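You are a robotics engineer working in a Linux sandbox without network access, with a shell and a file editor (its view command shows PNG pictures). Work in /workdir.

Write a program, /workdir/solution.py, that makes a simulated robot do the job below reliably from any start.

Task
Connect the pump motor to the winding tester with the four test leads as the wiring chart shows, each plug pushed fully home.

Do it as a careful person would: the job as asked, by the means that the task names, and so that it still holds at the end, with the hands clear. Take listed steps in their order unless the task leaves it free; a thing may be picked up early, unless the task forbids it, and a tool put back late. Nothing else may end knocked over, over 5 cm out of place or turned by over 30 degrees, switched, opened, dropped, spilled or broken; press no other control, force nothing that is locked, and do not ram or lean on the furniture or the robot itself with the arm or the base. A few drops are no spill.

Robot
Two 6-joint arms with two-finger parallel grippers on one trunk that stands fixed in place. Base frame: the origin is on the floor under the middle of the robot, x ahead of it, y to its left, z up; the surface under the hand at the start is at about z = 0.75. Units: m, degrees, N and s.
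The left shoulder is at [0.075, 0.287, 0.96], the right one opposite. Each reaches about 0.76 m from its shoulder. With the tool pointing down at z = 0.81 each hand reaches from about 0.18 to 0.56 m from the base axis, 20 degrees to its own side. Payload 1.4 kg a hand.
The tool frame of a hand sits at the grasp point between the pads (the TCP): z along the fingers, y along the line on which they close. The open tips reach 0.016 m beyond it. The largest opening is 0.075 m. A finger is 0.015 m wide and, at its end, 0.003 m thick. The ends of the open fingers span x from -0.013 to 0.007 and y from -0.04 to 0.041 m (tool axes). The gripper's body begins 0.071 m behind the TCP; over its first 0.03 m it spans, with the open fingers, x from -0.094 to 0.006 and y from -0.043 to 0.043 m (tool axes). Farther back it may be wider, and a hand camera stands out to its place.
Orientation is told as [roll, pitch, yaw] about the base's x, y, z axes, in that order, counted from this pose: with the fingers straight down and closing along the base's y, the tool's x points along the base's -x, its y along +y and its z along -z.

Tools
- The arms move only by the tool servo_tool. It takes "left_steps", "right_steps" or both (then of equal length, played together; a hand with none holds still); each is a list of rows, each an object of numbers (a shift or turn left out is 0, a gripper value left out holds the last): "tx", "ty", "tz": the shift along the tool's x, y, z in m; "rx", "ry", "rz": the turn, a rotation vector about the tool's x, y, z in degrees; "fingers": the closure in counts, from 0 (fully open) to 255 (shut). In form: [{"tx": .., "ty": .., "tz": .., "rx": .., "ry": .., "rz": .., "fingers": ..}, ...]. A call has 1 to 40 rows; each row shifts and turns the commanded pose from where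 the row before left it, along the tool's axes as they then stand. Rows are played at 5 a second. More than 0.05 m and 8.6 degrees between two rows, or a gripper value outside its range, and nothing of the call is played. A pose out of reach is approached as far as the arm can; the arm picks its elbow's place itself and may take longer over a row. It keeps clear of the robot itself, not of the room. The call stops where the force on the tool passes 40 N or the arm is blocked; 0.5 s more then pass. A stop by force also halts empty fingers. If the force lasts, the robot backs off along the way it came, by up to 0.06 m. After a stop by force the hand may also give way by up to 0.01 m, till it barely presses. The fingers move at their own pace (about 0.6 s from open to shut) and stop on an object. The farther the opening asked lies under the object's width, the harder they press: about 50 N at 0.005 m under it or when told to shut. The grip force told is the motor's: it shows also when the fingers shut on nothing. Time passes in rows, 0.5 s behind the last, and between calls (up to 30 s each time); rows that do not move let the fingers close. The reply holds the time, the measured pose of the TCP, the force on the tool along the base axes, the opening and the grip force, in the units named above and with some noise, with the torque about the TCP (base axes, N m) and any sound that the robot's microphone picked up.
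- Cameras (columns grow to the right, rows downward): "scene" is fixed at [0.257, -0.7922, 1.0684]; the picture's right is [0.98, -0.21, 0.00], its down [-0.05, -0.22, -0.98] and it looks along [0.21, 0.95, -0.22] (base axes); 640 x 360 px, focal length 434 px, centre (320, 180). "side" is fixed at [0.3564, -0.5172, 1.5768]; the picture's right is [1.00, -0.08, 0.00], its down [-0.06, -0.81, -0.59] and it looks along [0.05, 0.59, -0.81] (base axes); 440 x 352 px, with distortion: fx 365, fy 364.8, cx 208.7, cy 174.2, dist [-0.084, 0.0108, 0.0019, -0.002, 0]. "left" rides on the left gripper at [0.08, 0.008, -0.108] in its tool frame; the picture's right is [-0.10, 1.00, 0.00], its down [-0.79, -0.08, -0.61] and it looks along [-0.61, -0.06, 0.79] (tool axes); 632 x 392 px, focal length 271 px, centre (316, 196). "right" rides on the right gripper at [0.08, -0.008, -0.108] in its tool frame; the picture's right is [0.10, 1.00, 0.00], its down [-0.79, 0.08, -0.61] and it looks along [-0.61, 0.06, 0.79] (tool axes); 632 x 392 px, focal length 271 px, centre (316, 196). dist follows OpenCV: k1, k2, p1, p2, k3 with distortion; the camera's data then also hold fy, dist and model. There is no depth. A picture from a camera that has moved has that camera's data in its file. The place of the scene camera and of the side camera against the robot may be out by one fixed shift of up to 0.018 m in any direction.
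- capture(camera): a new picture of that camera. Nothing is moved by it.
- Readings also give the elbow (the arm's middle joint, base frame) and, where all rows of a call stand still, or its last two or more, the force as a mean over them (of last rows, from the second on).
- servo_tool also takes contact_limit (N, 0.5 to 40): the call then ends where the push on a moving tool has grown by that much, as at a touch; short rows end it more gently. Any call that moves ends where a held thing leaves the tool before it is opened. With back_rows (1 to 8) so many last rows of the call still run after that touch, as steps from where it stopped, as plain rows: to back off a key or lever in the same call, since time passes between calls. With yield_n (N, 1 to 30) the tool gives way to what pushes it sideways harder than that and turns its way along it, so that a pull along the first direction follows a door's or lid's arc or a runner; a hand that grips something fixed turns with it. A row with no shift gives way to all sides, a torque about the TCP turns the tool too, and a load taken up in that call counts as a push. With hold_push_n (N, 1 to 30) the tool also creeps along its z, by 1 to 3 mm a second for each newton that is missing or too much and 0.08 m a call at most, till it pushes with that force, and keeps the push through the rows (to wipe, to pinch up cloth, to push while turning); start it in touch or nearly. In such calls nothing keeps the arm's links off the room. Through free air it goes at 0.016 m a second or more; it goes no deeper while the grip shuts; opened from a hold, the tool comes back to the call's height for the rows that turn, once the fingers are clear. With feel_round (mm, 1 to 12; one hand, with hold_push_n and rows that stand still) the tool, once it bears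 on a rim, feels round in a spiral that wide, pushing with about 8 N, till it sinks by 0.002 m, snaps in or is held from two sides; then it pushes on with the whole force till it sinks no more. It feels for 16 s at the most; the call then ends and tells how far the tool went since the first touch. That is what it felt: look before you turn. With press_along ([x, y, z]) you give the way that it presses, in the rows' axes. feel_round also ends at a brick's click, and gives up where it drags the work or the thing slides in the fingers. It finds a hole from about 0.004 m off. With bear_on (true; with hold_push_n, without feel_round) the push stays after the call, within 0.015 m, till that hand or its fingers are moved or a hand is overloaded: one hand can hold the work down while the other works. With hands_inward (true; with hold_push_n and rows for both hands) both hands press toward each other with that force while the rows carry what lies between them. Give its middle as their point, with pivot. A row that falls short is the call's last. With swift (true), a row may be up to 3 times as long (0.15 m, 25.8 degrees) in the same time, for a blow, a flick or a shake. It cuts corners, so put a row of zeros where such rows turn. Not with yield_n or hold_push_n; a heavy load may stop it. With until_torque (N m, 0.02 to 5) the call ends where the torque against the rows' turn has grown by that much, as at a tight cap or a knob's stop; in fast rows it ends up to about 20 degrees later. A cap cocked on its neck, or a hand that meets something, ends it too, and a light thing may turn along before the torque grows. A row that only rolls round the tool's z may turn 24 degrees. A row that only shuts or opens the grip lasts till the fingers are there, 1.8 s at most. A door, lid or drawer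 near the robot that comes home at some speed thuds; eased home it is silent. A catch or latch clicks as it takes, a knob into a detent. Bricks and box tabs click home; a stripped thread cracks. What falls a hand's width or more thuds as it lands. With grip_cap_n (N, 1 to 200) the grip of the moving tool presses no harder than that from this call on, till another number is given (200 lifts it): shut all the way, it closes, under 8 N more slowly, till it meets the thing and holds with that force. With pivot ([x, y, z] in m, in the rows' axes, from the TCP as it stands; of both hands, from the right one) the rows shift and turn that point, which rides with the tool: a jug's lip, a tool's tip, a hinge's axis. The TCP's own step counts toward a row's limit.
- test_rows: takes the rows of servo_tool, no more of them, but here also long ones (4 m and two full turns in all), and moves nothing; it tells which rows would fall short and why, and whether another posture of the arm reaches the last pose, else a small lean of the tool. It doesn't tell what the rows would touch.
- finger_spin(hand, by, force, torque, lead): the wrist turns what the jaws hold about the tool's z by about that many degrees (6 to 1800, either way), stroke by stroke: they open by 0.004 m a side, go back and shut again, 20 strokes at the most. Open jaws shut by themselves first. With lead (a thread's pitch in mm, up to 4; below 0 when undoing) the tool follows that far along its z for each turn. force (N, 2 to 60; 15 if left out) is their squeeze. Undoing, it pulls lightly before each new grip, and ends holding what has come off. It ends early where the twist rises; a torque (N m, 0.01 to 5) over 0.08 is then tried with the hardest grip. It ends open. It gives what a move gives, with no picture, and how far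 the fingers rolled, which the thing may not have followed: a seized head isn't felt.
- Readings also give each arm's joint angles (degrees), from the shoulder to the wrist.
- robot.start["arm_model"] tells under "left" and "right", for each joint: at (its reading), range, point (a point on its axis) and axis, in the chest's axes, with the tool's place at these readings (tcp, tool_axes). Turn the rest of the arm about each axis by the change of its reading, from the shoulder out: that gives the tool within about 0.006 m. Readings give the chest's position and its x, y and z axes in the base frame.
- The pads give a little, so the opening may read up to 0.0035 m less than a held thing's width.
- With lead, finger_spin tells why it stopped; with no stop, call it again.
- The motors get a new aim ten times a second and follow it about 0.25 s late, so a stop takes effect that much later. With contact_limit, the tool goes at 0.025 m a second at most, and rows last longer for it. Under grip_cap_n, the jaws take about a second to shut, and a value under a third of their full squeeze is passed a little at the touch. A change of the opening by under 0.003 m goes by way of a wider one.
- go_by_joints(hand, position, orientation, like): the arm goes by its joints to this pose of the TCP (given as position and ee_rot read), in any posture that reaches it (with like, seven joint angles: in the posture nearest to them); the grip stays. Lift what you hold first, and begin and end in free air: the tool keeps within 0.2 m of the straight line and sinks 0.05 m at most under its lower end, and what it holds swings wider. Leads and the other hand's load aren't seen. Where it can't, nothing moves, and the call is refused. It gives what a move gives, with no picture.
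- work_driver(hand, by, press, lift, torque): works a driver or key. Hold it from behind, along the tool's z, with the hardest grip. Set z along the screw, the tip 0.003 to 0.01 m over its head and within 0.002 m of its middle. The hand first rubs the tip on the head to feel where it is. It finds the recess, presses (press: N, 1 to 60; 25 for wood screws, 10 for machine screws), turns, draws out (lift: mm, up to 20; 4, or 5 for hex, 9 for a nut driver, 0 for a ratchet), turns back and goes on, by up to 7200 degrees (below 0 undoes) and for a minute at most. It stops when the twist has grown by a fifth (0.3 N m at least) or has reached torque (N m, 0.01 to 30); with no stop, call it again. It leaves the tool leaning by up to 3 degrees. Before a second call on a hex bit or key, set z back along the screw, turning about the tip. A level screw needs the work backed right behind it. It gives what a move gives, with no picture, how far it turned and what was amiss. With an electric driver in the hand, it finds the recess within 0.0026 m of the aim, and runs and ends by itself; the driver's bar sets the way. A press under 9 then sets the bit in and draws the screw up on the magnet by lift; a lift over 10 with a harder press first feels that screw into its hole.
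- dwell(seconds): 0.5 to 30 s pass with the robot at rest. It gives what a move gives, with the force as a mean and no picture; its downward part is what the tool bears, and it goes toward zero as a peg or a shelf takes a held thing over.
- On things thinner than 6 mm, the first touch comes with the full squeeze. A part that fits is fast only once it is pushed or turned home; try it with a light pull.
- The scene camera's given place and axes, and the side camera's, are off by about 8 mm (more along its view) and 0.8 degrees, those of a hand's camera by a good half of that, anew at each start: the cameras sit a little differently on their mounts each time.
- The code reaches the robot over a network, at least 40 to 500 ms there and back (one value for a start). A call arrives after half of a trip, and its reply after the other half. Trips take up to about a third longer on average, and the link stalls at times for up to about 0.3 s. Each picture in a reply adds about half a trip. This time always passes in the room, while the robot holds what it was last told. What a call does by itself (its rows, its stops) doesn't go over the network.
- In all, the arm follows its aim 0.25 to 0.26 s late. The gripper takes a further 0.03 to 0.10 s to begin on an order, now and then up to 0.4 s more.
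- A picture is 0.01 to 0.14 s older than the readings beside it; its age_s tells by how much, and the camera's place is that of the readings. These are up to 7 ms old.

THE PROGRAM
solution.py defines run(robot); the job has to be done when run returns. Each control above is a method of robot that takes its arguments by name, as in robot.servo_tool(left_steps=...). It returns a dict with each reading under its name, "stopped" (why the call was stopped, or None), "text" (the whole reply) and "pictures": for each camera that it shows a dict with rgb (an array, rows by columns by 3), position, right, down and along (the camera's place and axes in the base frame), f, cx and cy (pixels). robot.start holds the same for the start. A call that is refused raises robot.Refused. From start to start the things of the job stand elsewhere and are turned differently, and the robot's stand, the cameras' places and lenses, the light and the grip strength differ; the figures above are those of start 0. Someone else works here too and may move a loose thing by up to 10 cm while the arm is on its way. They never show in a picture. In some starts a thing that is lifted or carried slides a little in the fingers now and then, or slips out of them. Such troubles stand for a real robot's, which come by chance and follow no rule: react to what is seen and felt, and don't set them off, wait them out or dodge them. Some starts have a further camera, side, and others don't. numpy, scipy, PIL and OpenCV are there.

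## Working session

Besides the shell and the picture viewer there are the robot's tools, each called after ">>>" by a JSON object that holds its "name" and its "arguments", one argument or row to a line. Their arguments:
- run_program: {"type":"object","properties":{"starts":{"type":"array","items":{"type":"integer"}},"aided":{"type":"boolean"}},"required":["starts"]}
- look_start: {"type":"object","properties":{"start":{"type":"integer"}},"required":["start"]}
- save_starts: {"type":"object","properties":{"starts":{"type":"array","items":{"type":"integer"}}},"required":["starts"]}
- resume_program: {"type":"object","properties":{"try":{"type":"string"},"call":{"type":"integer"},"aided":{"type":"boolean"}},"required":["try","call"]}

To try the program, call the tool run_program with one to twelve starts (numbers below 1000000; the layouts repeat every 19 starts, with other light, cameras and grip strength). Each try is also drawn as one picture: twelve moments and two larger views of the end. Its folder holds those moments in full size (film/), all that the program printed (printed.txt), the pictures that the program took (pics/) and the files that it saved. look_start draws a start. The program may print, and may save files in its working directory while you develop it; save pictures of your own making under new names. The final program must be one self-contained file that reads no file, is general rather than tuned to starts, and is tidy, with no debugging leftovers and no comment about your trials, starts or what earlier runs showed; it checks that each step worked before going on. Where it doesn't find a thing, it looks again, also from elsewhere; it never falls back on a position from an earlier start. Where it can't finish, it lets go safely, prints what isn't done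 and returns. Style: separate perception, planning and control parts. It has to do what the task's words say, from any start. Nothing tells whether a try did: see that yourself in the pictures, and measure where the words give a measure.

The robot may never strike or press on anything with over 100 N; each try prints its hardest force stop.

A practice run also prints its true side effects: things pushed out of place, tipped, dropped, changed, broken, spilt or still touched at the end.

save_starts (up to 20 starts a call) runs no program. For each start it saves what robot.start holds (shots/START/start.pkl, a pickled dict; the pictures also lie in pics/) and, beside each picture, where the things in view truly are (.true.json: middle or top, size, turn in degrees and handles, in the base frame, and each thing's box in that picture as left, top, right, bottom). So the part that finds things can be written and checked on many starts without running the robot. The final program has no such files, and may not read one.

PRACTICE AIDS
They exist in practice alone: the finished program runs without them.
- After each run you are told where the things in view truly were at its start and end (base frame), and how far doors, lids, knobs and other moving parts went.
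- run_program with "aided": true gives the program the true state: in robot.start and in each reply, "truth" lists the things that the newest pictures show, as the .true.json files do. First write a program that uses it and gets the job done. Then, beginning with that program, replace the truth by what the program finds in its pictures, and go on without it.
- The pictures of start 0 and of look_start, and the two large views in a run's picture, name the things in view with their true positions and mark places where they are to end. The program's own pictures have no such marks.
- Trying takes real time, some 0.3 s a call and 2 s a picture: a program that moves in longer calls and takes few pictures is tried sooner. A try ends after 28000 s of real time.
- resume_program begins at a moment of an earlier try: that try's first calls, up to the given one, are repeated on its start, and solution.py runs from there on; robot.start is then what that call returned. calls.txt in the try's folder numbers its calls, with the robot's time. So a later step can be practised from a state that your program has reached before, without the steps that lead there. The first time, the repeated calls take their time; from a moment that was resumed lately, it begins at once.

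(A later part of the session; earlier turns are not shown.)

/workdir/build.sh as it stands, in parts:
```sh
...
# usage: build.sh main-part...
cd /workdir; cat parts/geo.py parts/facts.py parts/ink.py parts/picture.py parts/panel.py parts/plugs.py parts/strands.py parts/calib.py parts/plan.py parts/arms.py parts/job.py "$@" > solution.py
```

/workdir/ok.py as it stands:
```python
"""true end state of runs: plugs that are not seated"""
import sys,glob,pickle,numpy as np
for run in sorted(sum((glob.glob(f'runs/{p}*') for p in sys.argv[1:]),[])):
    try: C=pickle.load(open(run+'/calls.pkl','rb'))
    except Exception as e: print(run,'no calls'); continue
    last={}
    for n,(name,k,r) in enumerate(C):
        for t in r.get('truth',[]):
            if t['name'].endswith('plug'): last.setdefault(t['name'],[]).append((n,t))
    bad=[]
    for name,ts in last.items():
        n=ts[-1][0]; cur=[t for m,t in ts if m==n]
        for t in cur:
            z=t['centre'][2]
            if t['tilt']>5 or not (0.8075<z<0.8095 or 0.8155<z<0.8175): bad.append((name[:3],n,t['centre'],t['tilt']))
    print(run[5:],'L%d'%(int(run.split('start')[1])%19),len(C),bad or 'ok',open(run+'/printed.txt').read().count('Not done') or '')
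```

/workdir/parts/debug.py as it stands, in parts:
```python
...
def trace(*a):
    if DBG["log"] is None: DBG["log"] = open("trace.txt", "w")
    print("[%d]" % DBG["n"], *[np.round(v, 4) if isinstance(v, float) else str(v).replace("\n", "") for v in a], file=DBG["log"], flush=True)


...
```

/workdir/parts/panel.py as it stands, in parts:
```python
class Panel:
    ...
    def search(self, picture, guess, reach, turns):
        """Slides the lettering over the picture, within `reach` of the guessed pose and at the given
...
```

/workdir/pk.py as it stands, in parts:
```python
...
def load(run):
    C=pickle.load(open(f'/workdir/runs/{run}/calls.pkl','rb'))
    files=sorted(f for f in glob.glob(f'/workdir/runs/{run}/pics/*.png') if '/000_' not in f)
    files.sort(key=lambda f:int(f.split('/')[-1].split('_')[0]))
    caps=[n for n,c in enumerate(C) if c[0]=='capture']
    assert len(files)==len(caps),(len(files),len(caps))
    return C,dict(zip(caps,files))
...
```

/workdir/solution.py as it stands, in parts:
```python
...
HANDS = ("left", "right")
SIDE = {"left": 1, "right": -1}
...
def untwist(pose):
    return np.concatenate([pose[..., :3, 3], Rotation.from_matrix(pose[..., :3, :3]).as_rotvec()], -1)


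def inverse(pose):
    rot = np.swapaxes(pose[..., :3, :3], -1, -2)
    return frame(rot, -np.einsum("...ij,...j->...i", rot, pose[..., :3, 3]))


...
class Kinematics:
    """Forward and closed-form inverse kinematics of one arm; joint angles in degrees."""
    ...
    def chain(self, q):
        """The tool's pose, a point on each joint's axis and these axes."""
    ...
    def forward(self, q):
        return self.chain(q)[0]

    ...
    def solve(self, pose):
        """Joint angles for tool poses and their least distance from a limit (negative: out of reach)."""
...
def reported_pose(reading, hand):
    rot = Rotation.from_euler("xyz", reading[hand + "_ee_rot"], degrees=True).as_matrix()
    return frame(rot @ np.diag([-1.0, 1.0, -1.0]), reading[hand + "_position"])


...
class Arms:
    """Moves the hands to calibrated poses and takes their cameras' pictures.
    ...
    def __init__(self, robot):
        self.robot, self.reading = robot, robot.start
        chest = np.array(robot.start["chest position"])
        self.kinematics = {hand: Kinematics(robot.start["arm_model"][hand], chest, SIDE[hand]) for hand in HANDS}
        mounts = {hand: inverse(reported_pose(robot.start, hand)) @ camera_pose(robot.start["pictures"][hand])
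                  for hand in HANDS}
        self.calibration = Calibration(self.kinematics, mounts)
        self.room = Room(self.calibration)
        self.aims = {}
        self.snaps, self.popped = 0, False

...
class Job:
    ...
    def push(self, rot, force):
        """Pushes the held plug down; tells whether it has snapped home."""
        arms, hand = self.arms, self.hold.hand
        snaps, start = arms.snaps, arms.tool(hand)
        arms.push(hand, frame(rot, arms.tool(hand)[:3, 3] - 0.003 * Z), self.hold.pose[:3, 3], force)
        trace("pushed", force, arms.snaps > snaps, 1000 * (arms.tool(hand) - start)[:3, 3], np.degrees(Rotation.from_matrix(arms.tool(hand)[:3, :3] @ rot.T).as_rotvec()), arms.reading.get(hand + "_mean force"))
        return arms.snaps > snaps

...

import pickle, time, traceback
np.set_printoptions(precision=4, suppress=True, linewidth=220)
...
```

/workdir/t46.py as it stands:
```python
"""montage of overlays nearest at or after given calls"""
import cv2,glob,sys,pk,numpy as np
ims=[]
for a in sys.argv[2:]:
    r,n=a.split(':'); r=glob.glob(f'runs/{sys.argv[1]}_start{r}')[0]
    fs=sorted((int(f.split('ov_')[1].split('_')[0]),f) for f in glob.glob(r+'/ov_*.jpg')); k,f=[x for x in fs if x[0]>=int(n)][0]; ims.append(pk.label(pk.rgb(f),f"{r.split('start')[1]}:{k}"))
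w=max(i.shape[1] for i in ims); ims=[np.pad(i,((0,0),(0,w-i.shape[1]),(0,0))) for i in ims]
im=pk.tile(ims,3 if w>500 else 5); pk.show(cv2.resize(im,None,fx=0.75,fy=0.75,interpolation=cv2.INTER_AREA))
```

```bash
cd /workdir && cat tr.sh && ./tr.sh 019_start171 225 255 2>/dev/null | cut -c1-260; python3 t46.py 019 171:240 171:251 171:348 171:350
```

```text
#!/bin/sh
# trace excerpt: tr.sh RUN FROM TO [colour letter]
awk -F'[][]' -v a=$2 -v b=$3 '$2>=a && $2<=b' runs/$1/trace.txt | grep -vE "anchor|loose [^${4:-a-z}]" | python3 -c "
import sys,re
c='$4'
for l in sys.stdin:
    if 'capture' in l:
        t=[x for x in re.findall(r\"\('(\w)', \(([^)]*)\), ([-\d.]+), (\d+)\)\",l) if not c or x[0]==c]
        if t: print(l.split(']')[0]+'] truth',*['%s(%s) tilt %s'%(x[0],x[1],x[3]) for x in t])
    else: print(re.sub(r'(\.\d{3})\d+',r'\1',re.sub(r' +',' ',l.rstrip()))[:230])
"
[225] servo ['left'] 5 {'contact_limit': 14} t 352.8 [([0.393, 0.039, 0.768], [-1.9, -1.5, 6.5], 0.030)]
[225] touch [0.211 2.174 0.296]
[226] servo ['left'] 1 t 353.7 [([0.392, 0.040, 0.768], [-1.9, -0.6, 6.4], 0.013)]
[227] servo ['left'] 4 t 355.1 [([0.393, 0.041, 0.811], [0.0, -0.3, -1.5], 0.013)]
[228] servo ['left'] 23 t 361.5 [([0.494, 0.261, 0.864], [1.3, -0.2, -0.5], 0.013)]
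[229] servo ['right'] 25 t 368.3 [([0.468, 0.147, 0.852], [-2.3, -2.2, 1.6], 0.001)]
[230] servo ['left'] 3 t 369.5 [([0.542, 0.257, 0.855], [-2.5, -0.1, -0.6], 0.013)]
[231] truth b(0.55, 0.257, 0.846) tilt 3 g(0.405, -0.021, 0.756) tilt 90 g(0.44, -0.034, 0.756) tilt 90
[232] locate 0.013 tip [-0.758 -3.817 23.547] dir [ 0.008 -0.002 -1. ] seen [0.946 0.987 0.317 0.986] moved [-0.460 -0.046 0.190 5.212 -2.363 -0.878]
[232] hold [-0.460 -0.046 0.190] 0.986 False
[233] servo ['left'] 1 t 371.8 [([0.543, 0.260, 0.837], [-0.2, -0.4, 1.8], 0.013)]
[234] truth b(0.551, 0.26, 0.828) tilt 3
[235] locate 0.013 tip [-0.229 -0.756 6.169] dir [-0.003 -0.004 -1. ] seen [0.939 0.988 0.266 0.993] moved [-0.339 0.701 -0.149 1.629 0.546 -0.824]
[235] hold [-0.799 0.654 0.041 ] 0.988 False
[236] servo ['left'] 1 t 374.0 [([0.543, 0.262, 0.833], [0.4, -0.2, 1.2], 0.013)]
[237] servo ['left'] 1 t 374.8 [([0.543, 0.261, 0.833], [-0.2, 0.0, 0.5], 0.013)]
[237] ready [-0.5 0. ] [ 0.105 -0.182 2.040]
[238] servo ['left'] 2 t 375.8 [([0.544, 0.261, 0.829], [-5.4, 0.1, 5.2], 0.013)]
[238] dipped [ 1.225 -0.013 -1.566]
[239] servo ['left'] 6 t 377.5 [([0.541, 0.261, 0.822], [6.0, -1.1, 4.2], 0.013)]
[239] pushed 11 False [-3.731 0.257 -7.420] [-0.177 0.978 0.239] [4.09, -0.94, 6.2]
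[240] truth b(0.551, 0.26, 0.816) tilt 3
[241] locate 0.013 tip [-0.460 -0.181 -4.522] dir [-0.016 -0.002 -0.999] seen [0.950 0.982 0.197 0.701] moved [ 0.196 -1.544 0.236 2.569 1.565 -0.899]
[241] CAUGHT [-0.460 -0.181 -4.522]
[242] servo ['left'] 3 t 380.0 [([0.536, 0.260, 0.814], [6.6, -1.0, 9.9], 0.013)]
[242] pushed 17 False [-4.492 -0.598 -7.115] [-0.215 0.367 0.152] [7.45, -0.66, 9.79]
[243] servo ['left'] 3 t 381.2 [([0.534, 0.259, 0.810], [6.7, -0.3, 15.7], 0.013)]
[243] pushed 23 False [-2.278 -0.741 -3.807] [-0.345 -0.439 -0.007] [7.68, -0.17, 16.39]
[244] servo ['left'] 4 t 382.5 [([0.541, 0.259, 0.818], [-8.5, 1.3, 9.7], 0.013)] stopped in row 4 (left hand): the arm was blocked; the commanded pose is now the measured one ['stops so far: 1']
[244] pushed 28 False [ 7.123 -0.308 7.479] [-0.915 -3.737 0.163] [13.26, -0.59, 19.66]
[245] servo ['left'] 5 t 384.1 [([0.543, 0.260, 0.817], [-4.0, 0.1, 6.2], 0.013)] ['stops so far: 1']
[245] eased [ 0.310 -0.296 -0.219] [-4.63, -0.39, 6.83]
[246] truth b(0.551, 0.26, 0.81) tilt 2
[247] locate 0.013 tip [ 0.776 -0.574 -13.244] dir [-0.003 0.002 -1. ] seen [0.942 0.987 0.128 0.949] moved [ 0.095 -1.127 -0.066 3.717 -2.223 -1.074]
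[248] servo ['left'] 1 {'grip_cap_n': 200} t 386.3 [([0.535, 0.261, 0.807], [-0.2, 0.7, 0.4], 0.023)] ['stops so far: 1']
[249] servo ['left'] 4 t 387.6 [([0.491, 0.261, 0.802], [2.2, 0.5, -1.7], 0.023)] ['stops so far: 1']
[250] servo ['left'] 4 t 389.0 [([0.450, 0.261, 0.840], [1.2, -0.5, -1.0], 0.023)] ['stops so far: 1']
[251] truth b(0.552, 0.26, 0.81) tilt 1
[251] seat ('blue', 'motor') [0.770 0.195 0.915] [ 0.025 0.014 -0.999] 0.743 0.972
[251] HOME ('blue', 'motor')
[252] servo ['left'] 11 t 392.6 [([0.285, 0.339, 0.998], [-1.6, -0.9, -2.1], 0.023)] ['stops so far: 1']
[253] servo ['right'] 23 t 398.6 [([0.296, -0.337, 0.995], [2.3, -0.8, 0.3], 0.001)] ['stops so far: 1']
[254] servo ['left', 'right'] 7 t 400.6 [([0.318, 0.134, 0.965], [-1.2, -0.5, 0.0], 0.075), ([0.319, -0.122, 0.968], [-1.7, -1.4, -1.5], 0.075)] ['stops so far: 1']
```

View /workdir/viz/a.png

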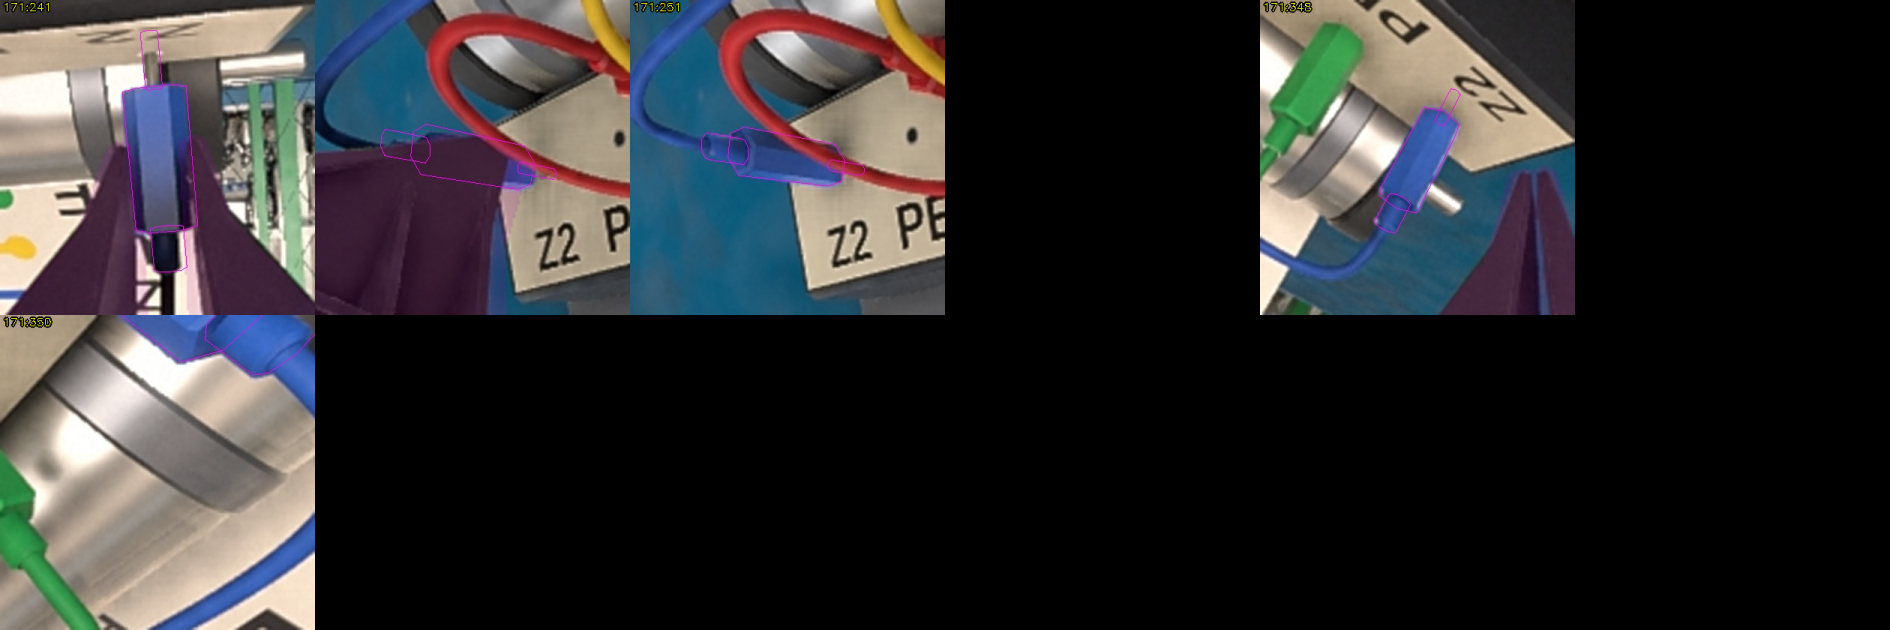

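```bash
cd /workdir && python3 - <<'E'
import glob,re
# statistics on pushes over all runs of 017-019
from collections import Counter
c=Counter()
for d in sorted(glob.glob('runs/01[6789]_*')):
    seq=[]
    for l in open(d+'/trace.txt'):
        m=re.search(r'pushed (\d+) (True|False)',l)
        if m: seq.append((int(m[1]),m[2]=='True'))
        if 'blocked' in l: seq.append('B')
        if 'MISSED' in l or 'PULLED' in l or 'STEP' in l: seq=[]
        if 'HOME' in l:
            c[tuple(seq)]+=1
            if not any(s!='B' and s[1] for s in seq): print(d,l.strip(),seq)
            seq=[]
for k,v in c.most_common(): print(v,k)
E
```

```text
runs/016_start141 [638] HOME ('yellow', 'motor') [(11, False), (17, False), (23, False), (28, False), (11, False), (17, False), (23, False), (28, False)]
runs/019_start171 [251] HOME ('blue', 'motor') [(11, False), (17, False), (23, False), 'B', (28, False)]
210 ((11, False), (17, True), (23, False))
77 ((11, False), (17, True))
32 ((11, False), (17, False), (23, True))
3 ((11, False), (17, False), (23, False), (28, True))
3 ((11, False), (17, False), (23, False), 'B', (28, True))
1 ((11, False), (17, False), (23, False), (28, False), (11, False), (17, False), (23, True))
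1 ((11, True),)
1 ((11, False), (17, False), (23, False), (28, False), (11, False), (17, False), (23, False), (28, False))
1 ((11, False), (17, False), (23, False), 'B', (28, False))
1 ((11, False), (17, True), (23, False), (11, False), (17, False), (23, False), (28, False))
```

```bash
cd /workdir && python3 ok.py 016 | grep 141; grep -nE "pushed|HOME|seat|SETBACK|CAUGHT|MISSED|heard|PULLED|SWEEP" runs/016_start141/trace.txt | awk -F'[][]' '$2>=590 && $2<=645' | cut -c1-220; python3 - <<'E'
import glob,pickle
from collections import Counter
c=Counter()
for d in sorted(glob.glob('runs/01[6789]_*')):
    try: calls=pickle.load(open(d+'/calls.pkl','rb'))
    except Exception as e: print(d,e); continue
    for i,(n,k,r) in enumerate(calls):
        if r.get('heard'): c[n,str(r['heard'])[:80]]+=1
for k,v in c.most_common(): print(v,k)
E
```

```text
016_start141 L8 653 ok 
1126:[591] seat ('yellow', 'motor') [-0.1704  0.2615 -0.8286] [-0.0067  0.0153 -0.9999] 0.2694 0.9913
1131:[594] seat ('yellow', 'tester') [-0.0038  0.315  -0.0058] [ 0.001  -0.0047 -1.    ] 0.9363 0.9946
1132:[594] seat ('green', 'tester') [ 0.2213  0.3042 -1.3718] [ 0.0064  0.0021 -1.    ] 1.0 0.93
1133:[594] seat ('blue', 'tester') [-0.1498 -0.0189 -0.8859] [-0.0064 -0.0045 -1.    ] 0.8353 0.9957
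1134:[594] seat ('red', 'tester') [-0.0772 -0.075  -0.8569] [-0.0031 -0.0076 -1.    ] 0.1675 0.955
1138:[596] seat ('red', 'tester') [-0.1394 -0.6548 -1.0049] [-0.0091 -0.0174 -0.9998] 0.8555 0.9854
1146:[601] reseat [-0.1065  0.2447 -0.1838] [ 0.0115  0.0139 -0.9998] [0.8672 0.8523 0.7595 0.8796]
1154:[608] pushed 11 False [-1.7801 -0.4321 -4.7404] [ 0.8872  0.7672 -0.0889] [-5.35, 1.54, 15.59]
1156:[609] pushed 17 False [-2.6114  1.6384 -5.1538] [ 1.3538  0.8963 -0.3416] [-6.52, 0.91, 23.23]
1158:[610] pushed 23 False [-2.9809  0.4624 -6.3074] [ 1.9526  1.0018 -0.0349] [-5.85, 1.54, 30.18]
1160:[611] pushed 28 False [ 8.1394 -2.2233 11.823 ] [ 0.4675 -3.6281  0.8706] [-8.07, 1.86, 37.56]
1173:[618] seat ('yellow', 'motor') [-1.4839 -0.1157 -4.4242] [-0.0409 -0.0066 -0.9991] 0.9438 0.7032
1174:[618] SETBACK the plug is not home
1183:[624] reseat [-1.3769  0.3714 -1.5748] [-0.0239  0.0211 -0.9995] [0.8408 0.8844 0.9743 0.8494]
1188:[628] pushed 11 False [-1.9817 -0.1313 -5.0307] [0.9116 0.5556 0.107 ] [-3.83, 1.83, 14.99]
1190:[629] pushed 17 False [-2.6404  0.8206 -3.479 ] [1.3065 0.2687 0.0805] [-3.92, 2.11, 22.05]
1192:[630] pushed 23 False [-3.2553  1.6613 -6.8578] [ 1.3393  0.4701 -0.1317] [-0.58, 0.13, 24.96]
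1194:[631] pushed 28 False [ 8.6029 -1.907  11.5749] [ 0.8881 -3.4117  1.5388] [-4.69, 5.3, 37.37]
1207:[638] seat ('yellow', 'motor') [-0.4929  0.0701  0.0441] [-0.034   0.0064 -0.9994] 0.9944 0.9769
1208:[638] HOME ('yellow', 'motor')
1214:[642] seat ('yellow', 'motor') [-0.8486 -0.005  -3.1054] [-0.04   -0.0166 -0.9991] 0.4864 0.972
1215:[642] seat ('red', 'motor') [ 0.0848 -0.1189 -1.2638] [ 0.0011 -0.0147 -0.9999] 0.8053 0.9851
1216:[642] seat ('green', 'motor') [ 0.6481 -0.5688 -0.6574] [ 0.0228  0.0109 -0.9997] 1.0 0.9158
1217:[642] seat ('blue', 'motor') [ 0.1157 -0.0448  0.4561] [-0.0007  0.0161 -0.9999] 0.9947 1.0
1221:[644] seat ('yellow', 'motor') [-0.5683  0.7092 -3.8224] [-0.0445 -0.0079 -0.999 ] 0.8504 0.8321
334 ('servo_tool', 'snap')
4 ('servo_tool', 'pop')
1 ('servo_tool', 'thud')
```

```bash
cd /workdir && for d in runs/01[6789]_*; do grep -B3 -A3 "was blocked" $d/trace.txt | grep -E "pushed|blocked" | sed "s|^|$d |" | cut -c1-210; done | head -40
```

```text
runs/016_start138 [131] pushed 17 False [-3.508   1.1171 -7.5858] [0.2689 0.7371 0.3377] [6.54, -0.67, 9.65]
runs/016_start138 [132] pushed 23 False [-2.096  -0.5353 -4.3074] [ 0.0686 -0.0618  0.5668] [12.3, 0.11, 14.03]
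runs/016_start138 [133]   servo ['left'] 3  t 226.4 [([0.5428, 0.2331, 0.8107], [-8.0, 0.6, 8.1], 0.0137)] stopped in row 3 (left hand): the arm was blocked; the commanded pose is now the measured one ['heard: 
runs/016_start138 [133] pushed 28 True [ 6.6268 -0.5368  6.1149] [-0.496  -3.5046  1.043 ] [15.71, 0.16, 14.91]
runs/017_start138 [65] pushed 17 False [-4.1708 -0.1488 -5.3763] [-0.5358 -0.1835  0.1467] [11.73, -0.57, 5.51]
runs/017_start138 [66] pushed 23 False [-2.0644 -0.2321 -5.9056] [-0.4418 -0.3914  0.1133] [11.85, -0.99, 12.13]
runs/017_start138 [67]   servo ['left'] 3  t 107.1 [([0.5449, 0.2338, 0.8121], [-8.8, -0.2, 10.9], 0.0135)] stopped in row 3 (left hand): the arm was blocked; the commanded pose is now the measured one ['heard:
runs/017_start138 [67] pushed 28 True [ 7.1991 -0.3681  4.7998] [-0.9868 -3.4398  0.403 ] [14.28, -1.27, 16.45]
runs/017_start138 [605] pushed 17 False [-2.9978 -0.0873 -5.0646] [-0.3581  0.1086 -0.0052] [-4.38, 0.23, 20.15]
runs/017_start138 [606] pushed 23 False [-4.3403 -0.8598 -8.289 ] [-0.2391  0.3875  0.0661] [-2.8, 0.31, 23.36]
runs/017_start138 [607]   servo ['left'] 3  t 1008.9 [([0.548, 0.2735, 0.8127], [-14.5, 0.1, 13.3], 0.0118)] stopped in row 3 (left hand): the arm was blocked; the commanded pose is now the measured one ['heard
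runs/017_start138 [607] pushed 28 True [6.7209 0.2814 8.3121] [-0.4482 -4.28    0.5096] [-2.87, 0.21, 29.06]
runs/019_start171 [242] pushed 17 False [-4.4926 -0.5987 -7.1159] [-0.2157  0.3672  0.1529] [7.45, -0.66, 9.79]
runs/019_start171 [243] pushed 23 False [-2.2787 -0.7413 -3.8078] [-0.3459 -0.4394 -0.0076] [7.68, -0.17, 16.39]
runs/019_start171 [244]   servo ['left'] 4  t 382.5 [([0.5417, 0.2597, 0.8183], [-8.5, 1.3, 9.7], 0.0138)] stopped in row 4 (left hand): the arm was blocked; the commanded pose is now the measured one ['stops s
runs/019_start171 [244] pushed 28 False [ 7.1238 -0.3088  7.4795] [-0.9152 -3.7378  0.1634] [13.26, -0.59, 19.66]
```

```bash
cd /workdir && cat > t68.py <<'E'
import glob,pickle,re,sys,numpy as np
exec(open('solution.py').read().split('import pickle, time')[0])
for d in sorted(glob.glob('runs/01[6789]_*')):
    calls=pickle.load(open(d+'/calls.pkl','rb'))
    st=calls[0][2]
    kin={h:Kinematics(st['arm_model'][h],np.array(st['chest position']),SIDE[h]) for h in HANDS}
    L=open(d+'/trace.txt').read().split('\n')
    for l in L:
        m=re.match(r'\[(\d+)\] pushed 28 (True|False)',l)
        if m:
            n=int(m[1]); name,k,r=calls[n]; h='left' if 'left_steps' in k else 'right'
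            prev=calls[n-1][2]
            q=kin[h].solve(reported_pose(prev,h))[0]
            T,points,axes=kin[h].chain(q)
            out=[]
            for F in (23,28):
                tq=np.cross(axes,T[:3,3]-points)@(-F*Z)
                T2=kin[h].forward(q+Arms.YIELD*tq)
                e=untwist(inverse(T)@T2); out+= [round(1000*np.linalg.norm((T2-T)[:3,3]),1), round(np.degrees(np.linalg.norm(e[3:])),1)]
            print(d,n,h,m[2],(r['stopped'] or '')[20:60],out,prev.get(h+'_mean force'),r.get(h+'_mean force'),np.round(q))
E
python3 t68.py
```

```text
runs/016_start130 395 right True  [np.float64(96.2), np.float64(19.2), np.float64(116.4), np.float64(23.4)] [-0.86, 0.65, 24.3] [-1.71, 1.61, 32.03] [ 50.  73.  41.  16. 122.  26.]
runs/016_start131 441 right False  [np.float64(88.1), np.float64(18.4), np.float64(106.9), np.float64(22.4)] [-0.09, 0.12, 24.54] [-1.94, 0.82, 34.96] [ 51.  63.  59.  10. 130.  33.]
runs/016_start131 464 left False ft hand): the force on the tool passed i [np.float64(89.7), np.float64(19.0), np.float64(108.8), np.float64(23.1)] [-5.48, 1.72, 29.31] [-7.12, 2.08, 37.99] [ 27.  37. 116. -27. 113.  14.]
runs/016_start131 486 left False  [np.float64(89.8), np.float64(19.0), np.float64(108.9), np.float64(23.2)] [-3.62, 0.62, 26.95] [-6.63, 1.33, 36.45] [ 27.  37. 116. -27. 114.  14.]
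runs/016_start131 508 left False  [np.float64(90.0), np.float64(19.1), np.float64(109.1), np.float64(23.2)] [-4.33, 1.27, 28.97] [-3.44, 1.52, 34.58] [ 27.  37. 116. -27. 114.  14.]
runs/016_start138 133 left True ft hand): the arm was blocked; the comma [np.float64(98.0), np.float64(20.5), np.float64(118.8), np.float64(25.0)] [12.3, 0.11, 14.03] [15.71, 0.16, 14.91] [ 10.  33. 128. -39.  98.   4.]
runs/016_start138 387 left True  [np.float64(85.7), np.float64(17.7), np.float64(103.9), np.float64(21.5)] [-1.18, -0.25, 23.51] [-4.79, 1.42, 31.23] [ 39.  52.  81.  -1. 120.  23.]
runs/016_start139 379 left False  [np.float64(100.9), np.float64(20.0), np.float64(122.1), np.float64(24.4)] [-4.46, 1.65, 25.97] [-4.94, -0.13, 36.77] [ 56.  71.  45.  11. 119.  22.]
runs/016_start140 286 left True ft hand): the force on the tool passed i [np.float64(100.2), np.float64(21.1), np.float64(121.5), np.float64(25.6)] [-0.61, 0.16, 22.79] [-5.48, -0.14, 34.26] [  7.  32. 130. -42.  98.   5.]
runs/016_start141 611 left False ft hand): the force on the tool passed i [np.float64(80.8), np.float64(17.8), np.float64(98.1), np.float64(21.7)] [-5.85, 1.54, 30.18] [-8.07, 1.86, 37.56] [ 41.  36. 115. -21. 124.  26.]
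runs/016_start141 631 left False ft hand): the force on the tool passed i [np.float64(81.8), np.float64(18.1), np.float64(99.3), np.float64(22.0)] [-0.58, 0.13, 24.96] [-4.69, 5.3, 37.37] [ 41.  36. 117. -23. 124.  26.]
runs/017_start138 67 left True ft hand): the arm was blocked; the comma [np.float64(95.3), np.float64(19.9), np.float64(115.5), np.float64(24.2)] [11.85, -0.99, 12.13] [14.28, -1.27, 16.45] [ 10.  32. 125. -33.  97.   4.]
runs/017_start138 607 left True ft hand): the arm was blocked; the comma [np.float64(99.1), np.float64(20.7), np.float64(120.1), np.float64(25.2)] [-2.8, 0.31, 23.36] [-2.87, 0.21, 29.06] [  4.  33. 128. -39.  92.   1.]
runs/018_start164 155 left False ft hand): the force on the tool passed i [np.float64(92.2), np.float64(19.2), np.float64(111.7), np.float64(23.4)] [-6.96, -0.1, 29.21] [-4.58, -1.73, 33.92] [ 16.  34. 122. -29. 102.   9.]
runs/019_start171 244 left False ft hand): the arm was blocked; the comma [np.float64(101.0), np.float64(21.2), np.float64(122.4), np.float64(25.8)] [7.68, -0.17, 16.39] [13.26, -0.59, 19.66] [  6.  32. 131. -43.  95.   4.]
runs/019_start180 274 left False ft hand): the force on the tool passed i [np.float64(101.7), np.float64(21.4), np.float64(123.2), np.float64(26.1)] [-10.36, 0.13, 34.92] None [  6.  29. 134. -43.  94.   3.]
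```

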